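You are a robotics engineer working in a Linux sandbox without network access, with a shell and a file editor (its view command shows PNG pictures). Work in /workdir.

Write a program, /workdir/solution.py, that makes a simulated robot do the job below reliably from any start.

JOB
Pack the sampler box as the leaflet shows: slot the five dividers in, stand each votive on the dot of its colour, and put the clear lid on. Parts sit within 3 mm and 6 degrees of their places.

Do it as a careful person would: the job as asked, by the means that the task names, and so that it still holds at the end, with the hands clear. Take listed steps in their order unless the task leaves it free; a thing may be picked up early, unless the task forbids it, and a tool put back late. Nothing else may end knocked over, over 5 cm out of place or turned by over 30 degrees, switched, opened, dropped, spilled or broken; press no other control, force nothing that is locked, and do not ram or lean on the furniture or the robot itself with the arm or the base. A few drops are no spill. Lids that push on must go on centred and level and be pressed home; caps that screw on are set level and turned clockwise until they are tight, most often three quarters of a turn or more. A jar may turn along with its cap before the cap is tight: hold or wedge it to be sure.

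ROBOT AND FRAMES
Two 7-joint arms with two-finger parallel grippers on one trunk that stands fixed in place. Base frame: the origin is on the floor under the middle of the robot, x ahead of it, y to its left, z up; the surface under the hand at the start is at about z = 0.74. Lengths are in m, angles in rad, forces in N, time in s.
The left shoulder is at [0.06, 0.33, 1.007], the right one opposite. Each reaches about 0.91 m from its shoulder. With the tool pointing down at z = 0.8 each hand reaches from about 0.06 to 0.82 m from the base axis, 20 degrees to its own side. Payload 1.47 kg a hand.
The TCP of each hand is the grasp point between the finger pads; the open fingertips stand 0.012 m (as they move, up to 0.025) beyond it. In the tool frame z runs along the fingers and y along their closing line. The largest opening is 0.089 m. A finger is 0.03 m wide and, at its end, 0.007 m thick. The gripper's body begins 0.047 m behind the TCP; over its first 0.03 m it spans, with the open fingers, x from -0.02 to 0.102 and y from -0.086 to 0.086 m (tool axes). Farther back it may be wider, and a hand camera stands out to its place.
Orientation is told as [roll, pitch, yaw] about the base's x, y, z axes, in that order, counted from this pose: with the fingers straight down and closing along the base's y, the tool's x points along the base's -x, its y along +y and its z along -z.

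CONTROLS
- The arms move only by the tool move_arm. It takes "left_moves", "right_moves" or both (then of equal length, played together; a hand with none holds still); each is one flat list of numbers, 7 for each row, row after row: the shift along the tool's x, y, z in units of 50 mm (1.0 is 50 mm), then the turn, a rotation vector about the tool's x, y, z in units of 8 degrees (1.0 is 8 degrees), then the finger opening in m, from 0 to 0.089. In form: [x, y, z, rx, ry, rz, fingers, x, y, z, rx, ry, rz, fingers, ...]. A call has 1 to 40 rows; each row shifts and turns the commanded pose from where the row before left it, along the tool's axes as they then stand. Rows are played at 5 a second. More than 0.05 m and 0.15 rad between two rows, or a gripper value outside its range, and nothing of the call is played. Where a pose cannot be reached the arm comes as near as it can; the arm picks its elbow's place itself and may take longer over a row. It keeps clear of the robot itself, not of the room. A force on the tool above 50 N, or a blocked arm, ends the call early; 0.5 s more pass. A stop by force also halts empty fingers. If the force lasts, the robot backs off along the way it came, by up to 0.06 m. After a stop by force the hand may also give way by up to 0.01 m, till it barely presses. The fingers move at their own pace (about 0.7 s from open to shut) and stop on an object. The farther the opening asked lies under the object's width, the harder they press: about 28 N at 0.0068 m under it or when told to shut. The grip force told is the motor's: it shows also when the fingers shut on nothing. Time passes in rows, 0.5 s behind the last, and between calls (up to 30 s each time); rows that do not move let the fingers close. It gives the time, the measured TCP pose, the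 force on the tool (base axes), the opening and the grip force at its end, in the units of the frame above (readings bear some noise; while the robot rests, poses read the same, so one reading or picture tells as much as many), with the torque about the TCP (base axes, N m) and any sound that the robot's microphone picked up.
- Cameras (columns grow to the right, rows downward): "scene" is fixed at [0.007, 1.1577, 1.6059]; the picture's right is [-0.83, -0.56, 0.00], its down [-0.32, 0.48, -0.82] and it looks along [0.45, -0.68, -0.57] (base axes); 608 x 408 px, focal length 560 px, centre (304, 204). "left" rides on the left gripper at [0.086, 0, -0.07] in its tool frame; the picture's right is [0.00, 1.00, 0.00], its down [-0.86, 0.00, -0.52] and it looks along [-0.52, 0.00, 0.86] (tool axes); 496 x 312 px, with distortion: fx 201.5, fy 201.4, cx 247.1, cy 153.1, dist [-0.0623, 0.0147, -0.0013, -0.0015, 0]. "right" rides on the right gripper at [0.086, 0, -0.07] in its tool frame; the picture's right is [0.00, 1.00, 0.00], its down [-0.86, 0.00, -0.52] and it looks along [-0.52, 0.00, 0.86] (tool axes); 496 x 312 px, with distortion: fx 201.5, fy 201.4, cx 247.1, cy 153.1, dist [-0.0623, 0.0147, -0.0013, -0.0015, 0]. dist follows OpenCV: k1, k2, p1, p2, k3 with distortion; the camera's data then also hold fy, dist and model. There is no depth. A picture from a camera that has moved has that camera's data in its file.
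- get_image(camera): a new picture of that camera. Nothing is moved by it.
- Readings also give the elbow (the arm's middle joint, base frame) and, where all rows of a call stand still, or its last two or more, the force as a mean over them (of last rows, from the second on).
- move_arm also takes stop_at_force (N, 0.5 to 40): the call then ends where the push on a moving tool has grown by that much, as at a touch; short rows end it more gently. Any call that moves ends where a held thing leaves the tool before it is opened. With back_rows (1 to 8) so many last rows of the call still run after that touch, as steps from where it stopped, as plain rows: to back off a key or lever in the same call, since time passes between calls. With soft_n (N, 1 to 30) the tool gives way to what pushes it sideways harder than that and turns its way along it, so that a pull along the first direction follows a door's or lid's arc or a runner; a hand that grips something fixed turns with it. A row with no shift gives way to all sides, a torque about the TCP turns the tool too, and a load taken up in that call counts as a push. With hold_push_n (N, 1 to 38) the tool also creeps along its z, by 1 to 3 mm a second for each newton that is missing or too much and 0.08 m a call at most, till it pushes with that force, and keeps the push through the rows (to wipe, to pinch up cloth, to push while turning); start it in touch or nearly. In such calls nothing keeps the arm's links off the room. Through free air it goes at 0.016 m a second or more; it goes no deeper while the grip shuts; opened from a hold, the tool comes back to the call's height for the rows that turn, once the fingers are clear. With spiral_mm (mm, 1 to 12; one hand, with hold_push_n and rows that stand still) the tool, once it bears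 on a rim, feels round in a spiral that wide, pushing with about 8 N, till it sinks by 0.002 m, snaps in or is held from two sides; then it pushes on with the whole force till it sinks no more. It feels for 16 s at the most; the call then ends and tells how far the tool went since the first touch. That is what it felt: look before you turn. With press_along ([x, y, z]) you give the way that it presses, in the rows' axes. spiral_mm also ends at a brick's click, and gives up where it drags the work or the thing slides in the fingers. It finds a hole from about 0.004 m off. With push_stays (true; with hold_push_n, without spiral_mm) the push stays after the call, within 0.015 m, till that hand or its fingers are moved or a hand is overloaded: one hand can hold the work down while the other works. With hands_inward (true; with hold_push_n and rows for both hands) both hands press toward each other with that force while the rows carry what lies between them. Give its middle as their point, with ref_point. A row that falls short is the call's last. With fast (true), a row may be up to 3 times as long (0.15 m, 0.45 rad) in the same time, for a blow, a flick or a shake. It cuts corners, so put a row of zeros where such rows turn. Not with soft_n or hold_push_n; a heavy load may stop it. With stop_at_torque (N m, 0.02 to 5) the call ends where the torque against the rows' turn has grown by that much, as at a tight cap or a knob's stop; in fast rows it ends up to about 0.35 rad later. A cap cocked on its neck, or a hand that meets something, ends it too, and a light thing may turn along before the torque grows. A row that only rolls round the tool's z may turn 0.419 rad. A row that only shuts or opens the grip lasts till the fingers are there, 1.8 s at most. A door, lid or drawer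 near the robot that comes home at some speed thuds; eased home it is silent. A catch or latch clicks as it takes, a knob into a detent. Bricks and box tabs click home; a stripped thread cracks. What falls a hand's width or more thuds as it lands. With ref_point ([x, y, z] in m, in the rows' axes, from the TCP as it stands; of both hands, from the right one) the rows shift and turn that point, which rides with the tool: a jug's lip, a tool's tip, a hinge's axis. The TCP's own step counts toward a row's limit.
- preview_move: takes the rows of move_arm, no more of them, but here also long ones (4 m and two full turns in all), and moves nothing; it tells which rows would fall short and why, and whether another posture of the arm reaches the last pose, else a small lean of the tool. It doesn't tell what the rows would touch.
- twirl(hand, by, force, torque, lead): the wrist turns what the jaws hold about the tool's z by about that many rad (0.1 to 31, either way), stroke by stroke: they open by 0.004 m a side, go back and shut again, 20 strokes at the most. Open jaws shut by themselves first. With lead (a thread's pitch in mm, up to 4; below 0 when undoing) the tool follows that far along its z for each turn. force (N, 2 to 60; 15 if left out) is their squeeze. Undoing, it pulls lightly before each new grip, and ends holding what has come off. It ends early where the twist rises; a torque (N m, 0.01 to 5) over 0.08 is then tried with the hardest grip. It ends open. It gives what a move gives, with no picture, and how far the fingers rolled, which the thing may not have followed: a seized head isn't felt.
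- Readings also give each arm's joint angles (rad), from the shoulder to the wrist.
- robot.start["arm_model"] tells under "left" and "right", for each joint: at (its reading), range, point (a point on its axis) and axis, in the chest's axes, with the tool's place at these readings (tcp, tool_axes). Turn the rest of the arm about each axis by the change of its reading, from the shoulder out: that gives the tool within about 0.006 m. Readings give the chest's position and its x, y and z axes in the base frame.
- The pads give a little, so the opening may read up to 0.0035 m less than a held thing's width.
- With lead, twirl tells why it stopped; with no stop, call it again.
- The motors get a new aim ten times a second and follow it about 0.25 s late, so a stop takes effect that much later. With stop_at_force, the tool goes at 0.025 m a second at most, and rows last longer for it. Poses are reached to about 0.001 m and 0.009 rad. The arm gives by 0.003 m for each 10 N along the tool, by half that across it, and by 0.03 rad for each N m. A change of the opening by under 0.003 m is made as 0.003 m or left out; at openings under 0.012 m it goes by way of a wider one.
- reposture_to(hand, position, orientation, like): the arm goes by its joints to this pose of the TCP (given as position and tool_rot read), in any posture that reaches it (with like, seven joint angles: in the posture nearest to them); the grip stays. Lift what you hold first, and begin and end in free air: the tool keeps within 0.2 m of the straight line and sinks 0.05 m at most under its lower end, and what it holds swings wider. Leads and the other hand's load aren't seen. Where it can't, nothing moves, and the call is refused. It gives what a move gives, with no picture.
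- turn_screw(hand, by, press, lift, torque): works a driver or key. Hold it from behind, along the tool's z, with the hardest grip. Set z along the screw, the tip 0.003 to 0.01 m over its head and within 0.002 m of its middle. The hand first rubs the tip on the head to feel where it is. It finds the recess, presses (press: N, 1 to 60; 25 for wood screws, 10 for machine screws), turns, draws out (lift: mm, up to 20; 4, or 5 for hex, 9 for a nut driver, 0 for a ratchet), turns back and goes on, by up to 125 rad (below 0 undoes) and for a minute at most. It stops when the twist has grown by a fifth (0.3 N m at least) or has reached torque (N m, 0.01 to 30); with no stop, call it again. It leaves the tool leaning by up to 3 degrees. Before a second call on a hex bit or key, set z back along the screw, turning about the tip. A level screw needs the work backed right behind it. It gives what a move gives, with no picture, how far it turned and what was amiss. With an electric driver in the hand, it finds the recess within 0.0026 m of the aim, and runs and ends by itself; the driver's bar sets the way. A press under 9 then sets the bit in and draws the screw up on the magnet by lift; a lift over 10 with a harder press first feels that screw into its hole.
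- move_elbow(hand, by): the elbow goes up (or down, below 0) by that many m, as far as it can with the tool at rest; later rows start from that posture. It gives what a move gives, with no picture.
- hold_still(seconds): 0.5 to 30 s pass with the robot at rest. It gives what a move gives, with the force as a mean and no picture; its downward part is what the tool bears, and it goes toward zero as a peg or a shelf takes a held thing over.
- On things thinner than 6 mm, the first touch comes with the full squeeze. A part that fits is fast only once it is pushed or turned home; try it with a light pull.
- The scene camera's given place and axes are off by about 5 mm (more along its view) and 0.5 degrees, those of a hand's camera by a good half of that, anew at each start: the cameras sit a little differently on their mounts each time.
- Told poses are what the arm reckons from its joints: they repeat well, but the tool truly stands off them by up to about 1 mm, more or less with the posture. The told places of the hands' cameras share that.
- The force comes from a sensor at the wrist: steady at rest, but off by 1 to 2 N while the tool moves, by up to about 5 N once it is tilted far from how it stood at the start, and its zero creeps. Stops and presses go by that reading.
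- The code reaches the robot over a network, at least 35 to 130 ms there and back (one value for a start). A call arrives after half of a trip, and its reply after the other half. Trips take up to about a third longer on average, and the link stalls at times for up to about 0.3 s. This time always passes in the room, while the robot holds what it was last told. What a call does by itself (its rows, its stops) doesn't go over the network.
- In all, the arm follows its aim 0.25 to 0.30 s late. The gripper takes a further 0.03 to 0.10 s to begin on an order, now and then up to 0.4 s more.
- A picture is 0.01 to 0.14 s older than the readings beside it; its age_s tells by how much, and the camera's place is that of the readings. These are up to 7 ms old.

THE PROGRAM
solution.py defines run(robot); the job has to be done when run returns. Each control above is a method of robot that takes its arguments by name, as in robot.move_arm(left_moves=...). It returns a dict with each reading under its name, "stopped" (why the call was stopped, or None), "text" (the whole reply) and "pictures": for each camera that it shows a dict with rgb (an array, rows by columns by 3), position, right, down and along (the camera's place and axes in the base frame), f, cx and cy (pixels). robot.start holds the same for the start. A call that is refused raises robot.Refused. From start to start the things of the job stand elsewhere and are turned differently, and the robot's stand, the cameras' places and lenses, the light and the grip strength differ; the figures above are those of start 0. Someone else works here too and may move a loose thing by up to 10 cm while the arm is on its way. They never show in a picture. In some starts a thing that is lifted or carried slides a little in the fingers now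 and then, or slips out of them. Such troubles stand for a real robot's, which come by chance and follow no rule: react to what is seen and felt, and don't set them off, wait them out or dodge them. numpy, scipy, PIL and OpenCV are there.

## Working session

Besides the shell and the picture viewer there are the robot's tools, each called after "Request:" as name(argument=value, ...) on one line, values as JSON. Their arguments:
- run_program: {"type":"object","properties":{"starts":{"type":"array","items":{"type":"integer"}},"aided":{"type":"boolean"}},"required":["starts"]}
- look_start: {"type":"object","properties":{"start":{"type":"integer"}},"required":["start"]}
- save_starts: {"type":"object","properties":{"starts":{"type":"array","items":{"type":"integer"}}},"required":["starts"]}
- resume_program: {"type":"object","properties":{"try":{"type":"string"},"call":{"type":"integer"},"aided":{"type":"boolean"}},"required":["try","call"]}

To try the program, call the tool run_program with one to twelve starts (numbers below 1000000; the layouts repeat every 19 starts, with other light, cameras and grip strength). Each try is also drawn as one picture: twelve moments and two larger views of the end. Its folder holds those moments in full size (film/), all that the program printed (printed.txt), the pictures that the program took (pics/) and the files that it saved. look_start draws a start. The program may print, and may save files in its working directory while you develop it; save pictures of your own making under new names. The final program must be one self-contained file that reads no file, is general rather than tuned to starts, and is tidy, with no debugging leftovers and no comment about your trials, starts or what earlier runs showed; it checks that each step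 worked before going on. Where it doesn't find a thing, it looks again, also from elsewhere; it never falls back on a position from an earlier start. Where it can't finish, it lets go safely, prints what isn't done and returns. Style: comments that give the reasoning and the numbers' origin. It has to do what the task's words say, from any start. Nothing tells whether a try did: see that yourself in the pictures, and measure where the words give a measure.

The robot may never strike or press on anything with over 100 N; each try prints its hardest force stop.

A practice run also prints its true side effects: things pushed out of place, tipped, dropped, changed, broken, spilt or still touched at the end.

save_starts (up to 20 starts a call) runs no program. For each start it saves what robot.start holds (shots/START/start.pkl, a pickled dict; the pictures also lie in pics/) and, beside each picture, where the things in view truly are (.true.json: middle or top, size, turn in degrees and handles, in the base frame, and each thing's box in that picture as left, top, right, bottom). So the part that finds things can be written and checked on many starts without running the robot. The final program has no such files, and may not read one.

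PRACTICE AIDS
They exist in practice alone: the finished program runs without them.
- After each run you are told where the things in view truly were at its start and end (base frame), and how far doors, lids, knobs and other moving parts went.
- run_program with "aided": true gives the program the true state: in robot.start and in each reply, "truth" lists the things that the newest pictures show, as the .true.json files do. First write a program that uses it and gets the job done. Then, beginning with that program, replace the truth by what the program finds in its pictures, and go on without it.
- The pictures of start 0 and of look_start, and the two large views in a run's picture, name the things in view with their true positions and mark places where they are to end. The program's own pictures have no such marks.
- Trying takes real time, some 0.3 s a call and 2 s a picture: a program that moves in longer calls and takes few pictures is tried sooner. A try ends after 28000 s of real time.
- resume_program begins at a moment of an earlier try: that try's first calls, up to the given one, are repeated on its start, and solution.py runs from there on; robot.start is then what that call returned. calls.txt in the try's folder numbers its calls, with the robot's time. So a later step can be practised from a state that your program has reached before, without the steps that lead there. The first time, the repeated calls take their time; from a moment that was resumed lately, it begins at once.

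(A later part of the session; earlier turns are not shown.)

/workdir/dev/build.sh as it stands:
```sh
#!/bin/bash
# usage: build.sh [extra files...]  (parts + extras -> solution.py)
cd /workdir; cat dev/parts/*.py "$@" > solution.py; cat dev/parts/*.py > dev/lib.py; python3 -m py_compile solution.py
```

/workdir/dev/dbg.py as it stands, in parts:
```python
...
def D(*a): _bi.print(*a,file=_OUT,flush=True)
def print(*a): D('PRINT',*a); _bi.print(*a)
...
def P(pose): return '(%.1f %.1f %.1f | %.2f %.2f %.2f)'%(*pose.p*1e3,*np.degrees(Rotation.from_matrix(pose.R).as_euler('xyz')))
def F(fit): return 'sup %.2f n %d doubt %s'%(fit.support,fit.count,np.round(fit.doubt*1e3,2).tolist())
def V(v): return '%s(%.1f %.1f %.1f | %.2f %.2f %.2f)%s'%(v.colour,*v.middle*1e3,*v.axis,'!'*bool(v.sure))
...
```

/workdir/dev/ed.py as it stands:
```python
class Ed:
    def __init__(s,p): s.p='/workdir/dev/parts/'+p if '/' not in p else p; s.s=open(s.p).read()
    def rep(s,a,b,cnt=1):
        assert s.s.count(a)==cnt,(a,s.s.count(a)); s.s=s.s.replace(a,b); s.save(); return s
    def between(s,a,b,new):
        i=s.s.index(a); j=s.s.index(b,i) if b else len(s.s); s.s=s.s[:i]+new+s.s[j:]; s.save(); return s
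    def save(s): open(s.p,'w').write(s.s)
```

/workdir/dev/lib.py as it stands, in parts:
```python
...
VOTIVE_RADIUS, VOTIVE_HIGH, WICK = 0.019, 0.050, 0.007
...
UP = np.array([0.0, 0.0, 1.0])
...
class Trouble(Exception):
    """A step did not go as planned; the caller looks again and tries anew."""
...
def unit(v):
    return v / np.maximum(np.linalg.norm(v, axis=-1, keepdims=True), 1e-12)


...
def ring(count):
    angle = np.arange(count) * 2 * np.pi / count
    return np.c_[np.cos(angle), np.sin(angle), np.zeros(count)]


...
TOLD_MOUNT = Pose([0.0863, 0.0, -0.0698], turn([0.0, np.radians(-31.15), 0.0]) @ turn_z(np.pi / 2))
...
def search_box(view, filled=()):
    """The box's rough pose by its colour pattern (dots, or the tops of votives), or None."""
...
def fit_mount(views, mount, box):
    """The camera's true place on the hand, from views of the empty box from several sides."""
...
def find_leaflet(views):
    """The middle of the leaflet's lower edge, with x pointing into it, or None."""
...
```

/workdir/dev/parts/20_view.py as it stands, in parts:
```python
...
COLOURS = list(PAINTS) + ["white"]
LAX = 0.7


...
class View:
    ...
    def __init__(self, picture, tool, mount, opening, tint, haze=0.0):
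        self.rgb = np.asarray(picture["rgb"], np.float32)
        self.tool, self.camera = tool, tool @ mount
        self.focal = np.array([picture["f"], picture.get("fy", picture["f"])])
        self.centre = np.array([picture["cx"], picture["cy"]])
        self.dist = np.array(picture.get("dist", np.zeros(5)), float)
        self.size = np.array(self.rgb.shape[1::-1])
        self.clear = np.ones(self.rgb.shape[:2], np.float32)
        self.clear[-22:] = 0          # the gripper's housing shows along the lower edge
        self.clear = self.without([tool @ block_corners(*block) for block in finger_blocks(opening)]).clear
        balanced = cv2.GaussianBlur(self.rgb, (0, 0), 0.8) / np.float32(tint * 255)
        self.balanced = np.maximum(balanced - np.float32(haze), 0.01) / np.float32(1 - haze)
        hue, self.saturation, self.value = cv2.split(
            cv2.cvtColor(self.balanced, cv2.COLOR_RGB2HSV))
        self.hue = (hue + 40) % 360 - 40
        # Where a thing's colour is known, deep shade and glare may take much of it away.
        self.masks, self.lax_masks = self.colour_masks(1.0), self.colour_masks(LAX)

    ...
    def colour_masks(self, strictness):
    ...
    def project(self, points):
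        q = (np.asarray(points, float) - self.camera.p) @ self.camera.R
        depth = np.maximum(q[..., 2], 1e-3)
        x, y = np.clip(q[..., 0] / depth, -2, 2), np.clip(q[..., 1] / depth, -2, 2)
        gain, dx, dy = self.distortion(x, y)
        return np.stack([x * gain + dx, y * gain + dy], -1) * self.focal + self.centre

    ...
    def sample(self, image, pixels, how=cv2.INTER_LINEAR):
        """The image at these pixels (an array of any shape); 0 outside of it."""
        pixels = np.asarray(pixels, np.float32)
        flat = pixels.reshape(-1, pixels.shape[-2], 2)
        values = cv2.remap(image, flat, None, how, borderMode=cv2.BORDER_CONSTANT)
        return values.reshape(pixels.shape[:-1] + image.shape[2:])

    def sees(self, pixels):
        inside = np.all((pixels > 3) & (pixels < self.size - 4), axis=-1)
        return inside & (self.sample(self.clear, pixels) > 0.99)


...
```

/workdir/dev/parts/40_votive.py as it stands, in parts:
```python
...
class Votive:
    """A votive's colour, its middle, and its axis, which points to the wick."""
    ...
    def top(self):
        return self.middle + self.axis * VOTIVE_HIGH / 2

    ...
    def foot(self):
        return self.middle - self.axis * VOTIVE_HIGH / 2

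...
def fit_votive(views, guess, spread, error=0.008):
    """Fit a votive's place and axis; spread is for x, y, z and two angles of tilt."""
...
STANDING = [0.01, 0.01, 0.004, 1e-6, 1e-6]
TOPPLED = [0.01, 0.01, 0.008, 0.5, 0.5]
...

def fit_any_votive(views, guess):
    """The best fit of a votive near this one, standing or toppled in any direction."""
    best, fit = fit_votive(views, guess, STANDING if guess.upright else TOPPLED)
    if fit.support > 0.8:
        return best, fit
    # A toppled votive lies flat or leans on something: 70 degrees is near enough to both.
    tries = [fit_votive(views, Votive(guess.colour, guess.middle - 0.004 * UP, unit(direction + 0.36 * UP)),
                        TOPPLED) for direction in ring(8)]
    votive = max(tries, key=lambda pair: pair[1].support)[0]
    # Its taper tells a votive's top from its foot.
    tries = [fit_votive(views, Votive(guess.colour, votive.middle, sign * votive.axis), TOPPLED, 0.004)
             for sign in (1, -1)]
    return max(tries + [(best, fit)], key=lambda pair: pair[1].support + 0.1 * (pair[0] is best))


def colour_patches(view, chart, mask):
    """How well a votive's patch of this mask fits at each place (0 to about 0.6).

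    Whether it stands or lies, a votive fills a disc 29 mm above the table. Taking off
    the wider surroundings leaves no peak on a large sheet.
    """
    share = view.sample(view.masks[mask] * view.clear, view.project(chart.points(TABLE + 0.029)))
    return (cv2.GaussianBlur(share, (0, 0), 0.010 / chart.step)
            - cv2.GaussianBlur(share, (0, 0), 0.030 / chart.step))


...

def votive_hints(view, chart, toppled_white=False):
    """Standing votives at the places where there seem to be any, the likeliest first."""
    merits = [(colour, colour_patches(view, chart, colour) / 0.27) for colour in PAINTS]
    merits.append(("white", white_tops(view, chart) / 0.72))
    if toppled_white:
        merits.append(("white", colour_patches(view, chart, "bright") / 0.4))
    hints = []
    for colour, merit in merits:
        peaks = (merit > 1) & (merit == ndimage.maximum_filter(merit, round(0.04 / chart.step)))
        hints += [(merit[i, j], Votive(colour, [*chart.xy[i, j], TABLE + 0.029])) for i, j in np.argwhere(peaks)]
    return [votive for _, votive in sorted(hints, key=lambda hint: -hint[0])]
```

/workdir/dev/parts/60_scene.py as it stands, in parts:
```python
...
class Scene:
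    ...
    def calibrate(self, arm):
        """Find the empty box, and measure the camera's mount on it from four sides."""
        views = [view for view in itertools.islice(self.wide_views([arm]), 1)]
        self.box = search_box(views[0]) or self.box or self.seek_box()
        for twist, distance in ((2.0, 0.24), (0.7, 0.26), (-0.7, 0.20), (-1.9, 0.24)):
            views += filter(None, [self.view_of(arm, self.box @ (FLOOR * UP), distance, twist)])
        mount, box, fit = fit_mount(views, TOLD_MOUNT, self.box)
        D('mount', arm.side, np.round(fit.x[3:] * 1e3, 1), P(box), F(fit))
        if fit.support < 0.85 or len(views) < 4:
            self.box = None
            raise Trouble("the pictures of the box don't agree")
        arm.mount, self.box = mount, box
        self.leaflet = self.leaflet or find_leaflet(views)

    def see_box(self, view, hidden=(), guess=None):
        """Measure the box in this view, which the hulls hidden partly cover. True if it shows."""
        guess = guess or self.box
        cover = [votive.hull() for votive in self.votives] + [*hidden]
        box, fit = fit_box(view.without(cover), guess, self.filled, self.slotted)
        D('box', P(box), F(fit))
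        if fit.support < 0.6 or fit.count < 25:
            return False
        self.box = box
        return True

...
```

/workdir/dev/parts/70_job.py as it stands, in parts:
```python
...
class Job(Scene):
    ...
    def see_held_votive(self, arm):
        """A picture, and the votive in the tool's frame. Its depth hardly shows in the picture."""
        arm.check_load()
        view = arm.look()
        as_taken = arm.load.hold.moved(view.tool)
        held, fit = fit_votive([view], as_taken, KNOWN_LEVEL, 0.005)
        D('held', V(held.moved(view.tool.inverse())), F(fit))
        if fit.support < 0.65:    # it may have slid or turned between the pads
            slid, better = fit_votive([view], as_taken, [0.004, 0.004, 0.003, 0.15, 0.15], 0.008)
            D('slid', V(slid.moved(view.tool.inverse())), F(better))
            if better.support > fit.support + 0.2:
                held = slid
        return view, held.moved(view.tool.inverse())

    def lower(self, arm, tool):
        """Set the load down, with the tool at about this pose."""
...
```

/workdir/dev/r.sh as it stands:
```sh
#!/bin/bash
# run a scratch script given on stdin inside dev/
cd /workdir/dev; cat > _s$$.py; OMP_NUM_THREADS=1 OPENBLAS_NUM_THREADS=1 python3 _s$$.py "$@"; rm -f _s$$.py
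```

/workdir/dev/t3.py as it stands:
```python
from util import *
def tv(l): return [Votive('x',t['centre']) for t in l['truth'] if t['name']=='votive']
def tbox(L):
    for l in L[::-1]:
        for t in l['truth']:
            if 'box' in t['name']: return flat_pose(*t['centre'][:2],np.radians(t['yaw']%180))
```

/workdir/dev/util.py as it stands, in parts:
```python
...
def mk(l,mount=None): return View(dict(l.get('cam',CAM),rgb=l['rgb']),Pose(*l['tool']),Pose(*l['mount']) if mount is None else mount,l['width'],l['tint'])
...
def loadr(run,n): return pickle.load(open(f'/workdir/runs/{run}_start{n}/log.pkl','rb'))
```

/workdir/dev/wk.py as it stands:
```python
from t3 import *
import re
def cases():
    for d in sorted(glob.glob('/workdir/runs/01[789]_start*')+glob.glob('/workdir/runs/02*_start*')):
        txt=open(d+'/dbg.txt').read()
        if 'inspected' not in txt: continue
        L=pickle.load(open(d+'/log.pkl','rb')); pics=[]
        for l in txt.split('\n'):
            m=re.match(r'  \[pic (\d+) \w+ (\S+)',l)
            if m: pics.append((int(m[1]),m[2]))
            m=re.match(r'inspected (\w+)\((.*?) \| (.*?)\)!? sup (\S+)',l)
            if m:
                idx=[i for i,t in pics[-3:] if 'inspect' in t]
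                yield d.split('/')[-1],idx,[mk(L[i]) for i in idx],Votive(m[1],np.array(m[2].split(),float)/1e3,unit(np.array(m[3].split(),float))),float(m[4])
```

```bash
cd /workdir/dev; python3 - <<'E'
from ed import Ed
e=Ed('20_view.py')
e.rep('self.colour_masks(LAX)','self.colour_masks(0.6)').rep('LAX = 0.7\n','')
e=Ed('40_votive.py')
e.between('def fit_any_votive','def colour_patches','''def wick_shows(view, votive):
    """Whether a line sticks out of the top. A wick stands out by 20 grey levels or more, grain by 7."""
    to_eye = unit(view.camera.p - votive.top)
    across = np.arange(-10, 11)[:, None] * 0.0005 * unit(np.cross(to_eye, votive.axis))
    pixels = view.project(votive.top + np.linspace(0.002, 0.006, 5)[:, None, None] * votive.axis + across)
    colours = view.sample(view.rgb, pixels, cv2.INTER_CUBIC).mean(0)
    ridge = np.sum((colours[6:-6] - colours[:-12]) * (colours[6:-6] - colours[12:]), axis=1)
    return to_eye @ votive.axis > -0.15 and view.sees(pixels).all() and ridge.max() > 14 ** 2


def fit_any_votive(views, guess):
    """The best fit of a votive near this one, standing or toppled in any direction."""
    def best_of(middle, axes, error):
        tries = [fit_votive(views, Votive(guess.colour, middle, axis), STANDING if abs(axis[2]) == 1 else TOPPLED, error)
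                 for axis in axes]
        return max(tries, key=lambda pair: pair[1].support + 0.1 * (abs(pair[0].axis[2]) > 0.9999)
                   + 0.2 * any(wick_shows(view, pair[0]) for view in views))

    # A toppled votive lies flat or leans on something: 70 degrees is near enough to both.
    votive, _ = best_of(guess.middle, [UP, guess.axis, *unit(ring(8) + 0.36 * UP)], 0.008)
    # Its wick and its taper tell its top from its foot.
    for error in (0.012, 0.004):
        votive, fit = best_of(votive.middle, [UP, -UP, votive.axis, -votive.axis], error)
    return votive, fit


''')
E
./build.sh dev/dbg.py; cat > _r2.py <<'E'
from wk import *
from multiprocessing import Pool
import time
C=[c for c in cases() if c[3].axis[2]<0.9 or c[0] in('020_start1',) or c[0]=='019_start0']
C=[c for c in C if not (c[0]=='019_start5' and c[1][0]>110)]
def one(k):
    name,idx,views,vo,sup=C[k]; rng=np.random.default_rng(k); s=''
    t=time.time()
    ref,fit=fit_any_votive(views,vo)
    for r in range(3):
        d=unit(rng.normal(size=3)*[1,1,.4])*(0.006,0.010,0.014)[r]
        g,f=fit_any_votive(views,Votive(vo.colour,vo.middle+d))
        s+=' | %.2f %.0f %.2f'%(f.support,np.linalg.norm(g.middle-ref.middle)*1e3,g.axis@ref.axis)
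    return '%s %d %s %.2f (was %.2f, %.1f) %s t%.1f'%(name,idx[0],V(ref),fit.support,sup,ref.axis@vo.axis,s,(time.time()-t)/4)
if __name__=='__main__':
    with Pool(2) as p: print('\n'.join(p.map(one,range(len(C)))))
E
time OMP_NUM_THREADS=1 OPENBLAS_NUM_THREADS=1 python3 _r2.py
```

```text
017_start5 85 purple(818.8 274.7 768.3 | 0.80 0.06 0.59) 0.89 (was 0.85, 1.0)  | 0.89 0 1.00 | 0.89 0 1.00 | 0.33 15 0.59 t1.2
017_start5 92 purple(371.3 118.2 758.7 | 1.00 -0.00 0.03) 0.88 (was 0.87, 1.0)  | 0.88 0 1.00 | 0.88 0 1.00 | 0.30 16 0.03 t1.0
017_start6 64 white(654.9 217.1 758.6 | -0.00 0.00 1.00) 0.14 (was 0.18, 0.6)  | 0.18 16 1.00 | 0.14 23 1.00 | 0.14 23 1.00 t0.9
019_start0 38 blue(643.2 351.7 773.6 | 0.00 0.00 1.00) 0.80 (was 0.62, 1.0)  | 0.80 0 1.00 | 0.80 0 1.00 | 0.25 19 1.00 t0.9
019_start0 72 white(514.5 465.3 737.7 | 0.00 0.00 1.00) 0.12 (was 0.15, -0.4)  | 0.08 29 -1.00 | 0.17 42 1.00 | 0.28 6 -0.17 t0.9
019_start1 90 red(782.4 293.8 757.6 | 0.99 0.09 0.05) 0.83 (was 0.83, 1.0)  | 0.84 0 1.00 | 0.82 0 1.00 | 0.83 0 1.00 t1.2
019_start1 95 red(782.6 293.8 758.8 | 0.99 0.09 0.05) 0.75 (was 0.75, 1.0)  | 0.75 0 1.00 | 0.75 0 1.00 | 0.20 15 0.05 t1.0
019_start1 102 red(371.3 180.5 758.8 | 1.00 -0.01 0.05) 0.89 (was 0.77, 1.0)  | 0.90 0 1.00 | 0.90 0 1.00 | 0.30 16 0.05 t0.9
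019_start1 111 red(369.9 182.8 757.9 | 1.00 -0.02 0.04) 0.87 (was 0.78, 1.0)  | 0.88 0 1.00 | 0.33 12 0.04 | 0.28 18 0.61 t0.9
019_start2 93 yellow(819.2 199.2 769.4 | 0.72 -0.02 0.70) 0.95 (was 0.94, 1.0)  | 0.95 0 1.00 | 0.95 0 1.00 | 0.31 14 0.70 t1.0
019_start2 100 yellow(400.1 149.0 758.5 | 1.00 0.01 0.04) 0.90 (was 0.88, 1.0)  | 0.90 0 1.00 | 0.90 0 1.00 | 0.32 9 0.04 t0.9
019_start5 87 purple(818.5 275.0 768.4 | 0.80 0.07 0.60) 0.91 (was 0.88, 1.0)  | 0.91 0 1.00 | 0.33 8 0.90 | 0.91 0 1.00 t0.9
019_start5 94 purple(371.3 119.4 758.5 | 1.00 0.00 0.02) 0.88 (was 0.87, 1.0)  | 0.88 0 1.00 | 0.88 0 1.00 | 0.34 15 0.02 t0.9
019_start5 103 purple(371.5 119.5 758.5 | 1.00 -0.01 0.01) 0.91 (was 0.89, 1.0)  | 0.90 0 1.00 | 0.89 0 1.00 | 0.33 17 0.01 t0.8
019_start5 110 purple(372.2 298.8 758.3 | 1.00 0.00 0.01) 0.87 (was 0.87, 1.0)  | 0.85 0 1.00 | 0.86 0 1.00 | 0.23 36 0.01 t0.8
019_start7 78 purple(817.8 230.0 769.7 | 0.74 -0.00 0.68) 0.91 (was 0.89, 1.0)  | 0.91 0 1.00 | 0.91 0 1.00 | 0.32 29 0.68 t0.9
019_start7 85 purple(370.1 147.8 758.4 | 1.00 -0.01 0.03) 0.86 (was 0.84, 1.0)  | 0.85 0 1.00 | 0.85 0 1.00 | 0.28 19 0.03 t0.8
019_start7 94 purple(370.2 149.1 757.9 | 1.00 -0.01 0.03) 0.88 (was 0.88, 1.0)  | 0.88 0 1.00 | 0.87 0 1.00 | 0.40 15 0.03 t0.8
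020_start1 16 purple(511.1 137.7 774.1 | -0.00 -0.00 1.00) 0.68 (was 0.69, 1.0)  | 0.69 0 1.00 | 0.68 0 1.00 | 0.30 47 1.00 t0.8
020_start1 19 red(782.4 293.7 758.5 | 0.99 0.09 0.04) 0.79 (was 0.79, 1.0)  | 0.79 0 1.00 | 0.80 0 1.00 | 0.28 12 0.01 t0.8
020_start1 32 red(370.5 179.9 758.9 | -0.86 -0.51 0.03) 0.76 (was 0.69, 1.0)  | 0.76 0 1.00 | 0.76 0 1.00 | 0.76 0 1.00 t0.8
020_start1 42 red(429.6 242.3 757.2 | -1.00 0.00 -0.03) 0.74 (was 0.68, 1.0)  | 0.77 0 1.00 | 0.77 0 1.00 | 0.22 11 -0.71 t0.9
020_start1 49 red(368.7 151.6 759.4 | -0.99 -0.03 0.11) 0.59 (was 0.69, -1.0)  | 0.73 1 0.99 | 0.58 0 1.00 | 0.34 13 -0.00 t0.9
020_start1 56 red(367.5 269.1 757.6 | -0.01 1.00 0.01) 0.79 (was 0.73, -1.0)  | 0.79 0 1.00 | 0.79 0 1.00 | 0.32 6 0.01 t1.1
020_start1 63 red(370.7 150.0 763.1 | -0.00 0.00 -1.00) 0.82 (was 0.49, -1.0)  | 0.82 0 1.00 | 0.82 0 1.00 | 0.82 0 1.00 t1.1
020_start2 18 yellow(819.2 199.2 769.3 | 0.72 -0.03 0.69) 0.96 (was 0.94, 1.0)  | 0.96 0 1.00 | 0.37 28 0.69 | 0.96 0 1.00 t0.8
020_start2 29 yellow(400.5 152.1 759.5 | -1.00 -0.00 -0.02) 0.85 (was 0.83, 1.0)  | 0.76 1 0.99 | 0.75 1 0.99 | 0.75 1 0.99 t0.8
020_start2 39 yellow(429.0 184.2 759.1 | -1.00 -0.02 -0.02) 0.78 (was 0.79, 1.0)  | 0.78 0 1.00 | 0.78 0 1.00 | 0.37 6 -0.02 t0.9
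020_start2 46 yellow(374.3 53.1 758.6 | 0.88 0.48 0.02) 0.89 (was 0.89, 1.0)  | 0.89 0 1.00 | 0.89 0 1.00 | 0.36 6 0.02 t0.9
020_start5 18 purple(818.6 274.8 768.7 | 0.80 0.06 0.60) 0.90 (was 0.45, 1.0)  | 0.36 27 0.60 | 0.36 27 -0.60 | 0.90 0 1.00 t0.9
020_start7 22 purple(817.9 230.4 769.3 | 0.74 0.01 0.67) 0.89 (was 0.89, 1.0)  | 0.89 0 1.00 | 0.89 0 1.00 | 0.24 17 -0.67 t0.9
020_start7 30 purple(370.2 149.9 757.9 | 1.00 0.01 0.03) 0.82 (was 0.82, 1.0)  | 0.82 0 1.00 | 0.82 0 1.00 | 0.48 1 0.96 t0.8
020_start7 40 purple(426.4 173.7 758.7 | -1.00 -0.01 -0.05) 0.84 (was 0.75, 1.0)  | 0.84 0 1.00 | 0.83 0 1.00 | 0.84 0 1.00 t0.8
real	1m12.349s
user	2m4.248s
sys	0m2.954s
```

```bash
cd /workdir/dev; python3 - <<'E'
from ed import Ed
e=Ed('40_votive.py')
e.between('def fit_any_votive','def colour_patches','''def colour_middle(views, guess):
    """The place near the guess that lies most in the middle of its colour in all the views."""
    places = guess.middle + np.array(list(itertools.product(np.arange(-0.024, 0.025, 0.002), repeat=3)))
    merit = 0.0
    for view in views:
        mask = view.masks["bright"] if guess.colour == "white" else view.lax_masks[guess.colour]
        blur = 0.8 * VOTIVE_RADIUS * view.focal[0] / np.linalg.norm(view.camera.p - guess.middle)
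        merit += view.sample(cv2.GaussianBlur(mask * view.clear, (0, 0), blur), view.project(places))
    return places[merit.argmax()]


def fit_any_votive(views, guess):
    """The best fit of a votive near this one, standing or toppled in any direction."""
    def best_of(middles, axes, error):
        tries = [fit_votive(views, Votive(guess.colour, middle, axis),
                            STANDING if abs(axis[2]) == 1 else TOPPLED, error)
                 for middle, axis in itertools.product(middles, axes)]
        return max(tries, key=lambda pair: pair[1].support + 0.1 * (abs(pair[0].axis[2]) > 0.9999)
                   + 0.2 * any(wick_shows(view, pair[0]) for view in views))

    # A toppled votive lies flat or leans on something: 70 degrees is near enough to both.
    votive, fit = best_of([guess.middle, colour_middle(views, guess)],
                          [UP, guess.axis, *unit(ring(8) + 0.36 * UP)], 0.008)
    # Its wick and its taper tell its top from its foot.
    for error in (0.012, 0.004):
        votive, fit = best_of([votive.middle], [UP, -UP, votive.axis, -votive.axis], error)
    return votive, fit


''')
e.rep('''def votive_hints(view, chart, toppled_white=False):''','''def votive_hints(view, chart, toppled_white):''')
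E
sed -i 's/def votive_hints(view, chart, toppled_white):/def votive_hints(view, chart, toppled_white=False):/' parts/40_votive.py
./build.sh dev/dbg.py; sed -i 's/(0.006,0.010,0.014)/(0.010,0.015,0.020)/' _r2.py;  time OMP_NUM_THREADS=1 OPENBLAS_NUM_THREADS=1 python3 _r2.py | cut -c1-170
```

```text
017_start5 85 purple(818.8 274.7 768.3 | 0.80 0.06 0.59) 0.89 (was 0.85, 1.0)  | 0.89 0 1.00 | 0.89 0 1.00 | 0.89 0 1.00 t1.3
017_start5 92 purple(371.3 118.2 758.7 | 1.00 -0.00 0.03) 0.88 (was 0.87, 1.0)  | 0.88 0 1.00 | 0.88 0 1.00 | 0.88 0 1.00 t2.1
017_start6 64 white(621.5 187.0 770.6 | -0.00 0.00 1.00) 0.29 (was 0.18, 0.6)  | 0.36 30 1.00 | 0.26 5 1.00 | 0.16 25 1.00 t1.9
019_start0 38 blue(643.2 351.7 773.6 | 0.00 0.00 1.00) 0.80 (was 0.62, 1.0)  | 0.80 0 1.00 | 0.80 0 1.00 | 0.80 0 1.00 t1.5
019_start0 72 white(514.5 465.3 737.7 | 0.00 0.00 1.00) 0.12 (was 0.15, -0.4)  | 0.17 52 1.00 | 0.15 42 1.00 | 0.15 45 -1.00 t1.5
019_start1 90 red(782.4 293.8 757.6 | 0.99 0.09 0.05) 0.83 (was 0.83, 1.0)  | 0.84 0 1.00 | 0.83 0 1.00 | 0.83 0 1.00 t1.8
019_start1 95 red(782.6 293.8 758.8 | 0.99 0.09 0.05) 0.75 (was 0.75, 1.0)  | 0.75 0 1.00 | 0.75 0 1.00 | 0.75 0 1.00 t1.4
019_start1 102 red(371.3 180.5 758.8 | 1.00 -0.01 0.05) 0.89 (was 0.77, 1.0)  | 0.90 0 1.00 | 0.90 0 1.00 | 0.90 0 1.00 t1.8
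019_start1 111 red(369.9 182.8 757.9 | 1.00 -0.02 0.04) 0.87 (was 0.78, 1.0)  | 0.86 0 1.00 | 0.86 0 1.00 | 0.88 0 1.00 t1.5
019_start2 93 yellow(819.2 199.2 769.4 | 0.72 -0.02 0.70) 0.95 (was 0.94, 1.0)  | 0.95 0 1.00 | 0.95 0 1.00 | 0.95 0 1.00 t1.6
019_start2 100 yellow(400.1 149.0 758.5 | 1.00 0.01 0.04) 0.90 (was 0.88, 1.0)  | 0.90 0 1.00 | 0.90 0 1.00 | 0.90 0 1.00 t1.5
019_start5 87 purple(818.5 275.0 768.4 | 0.80 0.07 0.60) 0.91 (was 0.88, 1.0)  | 0.91 0 1.00 | 0.91 0 1.00 | 0.91 0 1.00 t1.9
019_start5 94 purple(371.3 119.4 758.5 | 1.00 0.00 0.02) 0.88 (was 0.87, 1.0)  | 0.88 0 1.00 | 0.88 0 1.00 | 0.88 0 1.00 t1.4
019_start5 103 purple(371.5 119.5 758.5 | 1.00 -0.01 0.01) 0.91 (was 0.89, 1.0)  | 0.90 0 1.00 | 0.90 0 1.00 | 0.90 0 1.00 t1.3
019_start5 110 purple(372.2 298.8 758.3 | 1.00 0.00 0.01) 0.87 (was 0.87, 1.0)  | 0.84 0 1.00 | 0.86 0 1.00 | 0.84 0 1.00 t1.3
019_start7 78 purple(817.8 230.0 769.7 | 0.74 -0.00 0.68) 0.91 (was 0.89, 1.0)  | 0.91 0 1.00 | 0.91 0 1.00 | 0.91 0 1.00 t1.5
019_start7 85 purple(370.1 147.8 758.4 | 1.00 -0.01 0.03) 0.86 (was 0.84, 1.0)  | 0.86 0 1.00 | 0.85 0 1.00 | 0.85 0 1.00 t1.5
019_start7 94 purple(370.2 149.1 757.9 | 1.00 -0.01 0.03) 0.88 (was 0.88, 1.0)  | 0.87 0 1.00 | 0.87 0 1.00 | 0.87 0 1.00 t1.4
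020_start1 16 purple(511.1 137.7 774.1 | -0.00 -0.00 1.00) 0.69 (was 0.69, 1.0)  | 0.68 0 1.00 | 0.69 0 1.00 | 0.68 0 1.00 t1.3
020_start1 19 red(782.4 293.7 758.5 | 0.99 0.09 0.04) 0.79 (was 0.79, 1.0)  | 0.80 0 1.00 | 0.79 0 1.00 | 0.79 0 1.00 t1.3
020_start1 32 red(370.5 179.9 758.9 | -0.86 -0.51 0.03) 0.76 (was 0.69, 1.0)  | 0.76 0 1.00 | 0.76 0 1.00 | 0.76 0 1.00 t1.7
020_start1 42 red(429.6 242.3 757.2 | -1.00 0.00 -0.03) 0.74 (was 0.68, 1.0)  | 0.77 0 1.00 | 0.76 0 1.00 | 0.76 0 1.00 t1.3
020_start1 49 red(368.7 151.6 759.4 | -0.99 -0.03 0.11) 0.59 (was 0.69, -1.0)  | 0.59 0 1.00 | 0.72 1 0.99 | 0.59 0 1.00 t1.3
020_start1 56 red(367.5 269.1 757.6 | -0.01 1.00 0.01) 0.79 (was 0.73, -1.0)  | 0.79 0 1.00 | 0.79 0 1.00 | 0.79 0 1.00 t1.9
020_start1 63 red(370.7 150.0 763.1 | -0.00 0.00 -1.00) 0.82 (was 0.49, -1.0)  | 0.82 0 1.00 | 0.82 0 1.00 | 0.82 0 1.00 t2.2
020_start2 18 yellow(819.2 199.2 769.3 | 0.72 -0.03 0.69) 0.96 (was 0.94, 1.0)  | 0.97 0 1.00 | 0.96 0 1.00 | 0.96 0 1.00 t1.4
020_start2 29 yellow(400.5 152.1 759.5 | -1.00 -0.00 -0.02) 0.85 (was 0.83, 1.0)  | 0.76 1 0.99 | 0.77 1 0.99 | 0.75 1 0.99 t2.0
020_start2 39 yellow(429.0 184.2 759.1 | -1.00 -0.02 -0.02) 0.78 (was 0.79, 1.0)  | 0.78 0 1.00 | 0.78 0 1.00 | 0.78 0 1.00 t1.4
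020_start2 46 yellow(374.3 53.1 758.6 | 0.88 0.48 0.02) 0.89 (was 0.89, 1.0)  | 0.89 0 1.00 | 0.89 0 1.00 | 0.89 0 1.00 t1.3
020_start5 18 purple(818.6 274.8 768.7 | 0.80 0.06 0.60) 0.91 (was 0.45, 1.0)  | 0.90 0 1.00 | 0.91 0 1.00 | 0.91 0 1.00 t1.3
020_start7 22 purple(817.9 230.4 769.3 | 0.74 0.01 0.67) 0.89 (was 0.89, 1.0)  | 0.89 0 1.00 | 0.89 0 1.00 | 0.89 0 1.00 t1.5
020_start7 30 purple(370.2 149.9 757.9 | 1.00 0.01 0.03) 0.82 (was 0.82, 1.0)  | 0.82 0 1.00 | 0.82 0 1.00 | 0.82 0 1.00 t1.2
020_start7 40 purple(426.4 173.7 758.7 | -1.00 -0.01 -0.05) 0.84 (was 0.75, 1.0)  | 0.84 0 1.00 | 0.84 0 1.00 | 0.84 0 1.00 t1.6
real	1m57.685s
user	3m27.947s
sys	0m3.158s
```

```bash
cd /workdir/dev; ./r.sh <<'E'
from t3 import *
L=loadr('020',16); V0=[mk(l) for l in L[:5]]
b=search_box(V0[0]); print(P(b), 'truth',P(tbox(L)))
for v in V0[1:]: 
    s=search_box(v); print(s and P(s))
for g in (b,search_box(V0[1])):
    m,box,fit=fit_mount(V0,TOLD_MOUNT,g); print(P(box),F(fit),np.round(fit.x[3:]*1e3,1))
E
```

```text
(642.0 -106.0 0.0 | 0.00 0.00 174.00) truth (639.0 -119.0 0.0 | 0.00 0.00 174.00)
(642.0 -114.0 0.0 | 0.00 0.00 174.00)
(642.0 -118.0 0.0 | 0.00 0.00 174.00)
(642.0 -122.0 0.0 | 0.00 0.00 174.00)
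(638.0 -122.0 0.0 | 0.00 0.00 174.00)
(640.6 -114.3 0.0 | 0.00 0.00 174.14) sup 0.46 n 720 doubt [0.03, 0.05, 0.75, 0.23, 0.1, 0.06, 0.32, 0.73, 0.83] [ 1.8 -0.5 -5.9  0.8 -0.9 -2.4]
(639.1 -119.1 0.0 | 0.00 0.00 174.01) sup 0.95 n 1472 doubt [0.02, 0.02, 0.52, 0.15, 0.07, 0.04, 0.26, 0.48, 0.58] [ 0.5  3.8 -3.1  0.9  2.1  0.8]
```

```bash
cd /workdir/dev; python3 - <<'E'
from ed import Ed
e=Ed('60_scene.py')
e.between('''        mount, box, fit = fit_mount(views''','''    def see_box''','''        for guess in filter(None, map(search_box, views[::-1])):
            mount, box, fit = fit_mount(views, TOLD_MOUNT, guess)
            D('mount', arm.side, np.round(fit.x[3:] * 1e3, 1), P(box), F(fit))
            if fit.support > 0.85 and len(views) > 3:
                arm.mount, self.box = mount, box
                self.leaflet = self.leaflet or find_leaflet(views)
                return
        self.box = None
        raise Trouble("the pictures of the box don't agree")

''')
e=Ed('70_job.py')
e.rep('''                held = slid
''','''                held = slid
            elif fit.support < 0.4:
                held = as_taken
''')
E
./build.sh dev/dbg.py
```

```text
(no output)
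```

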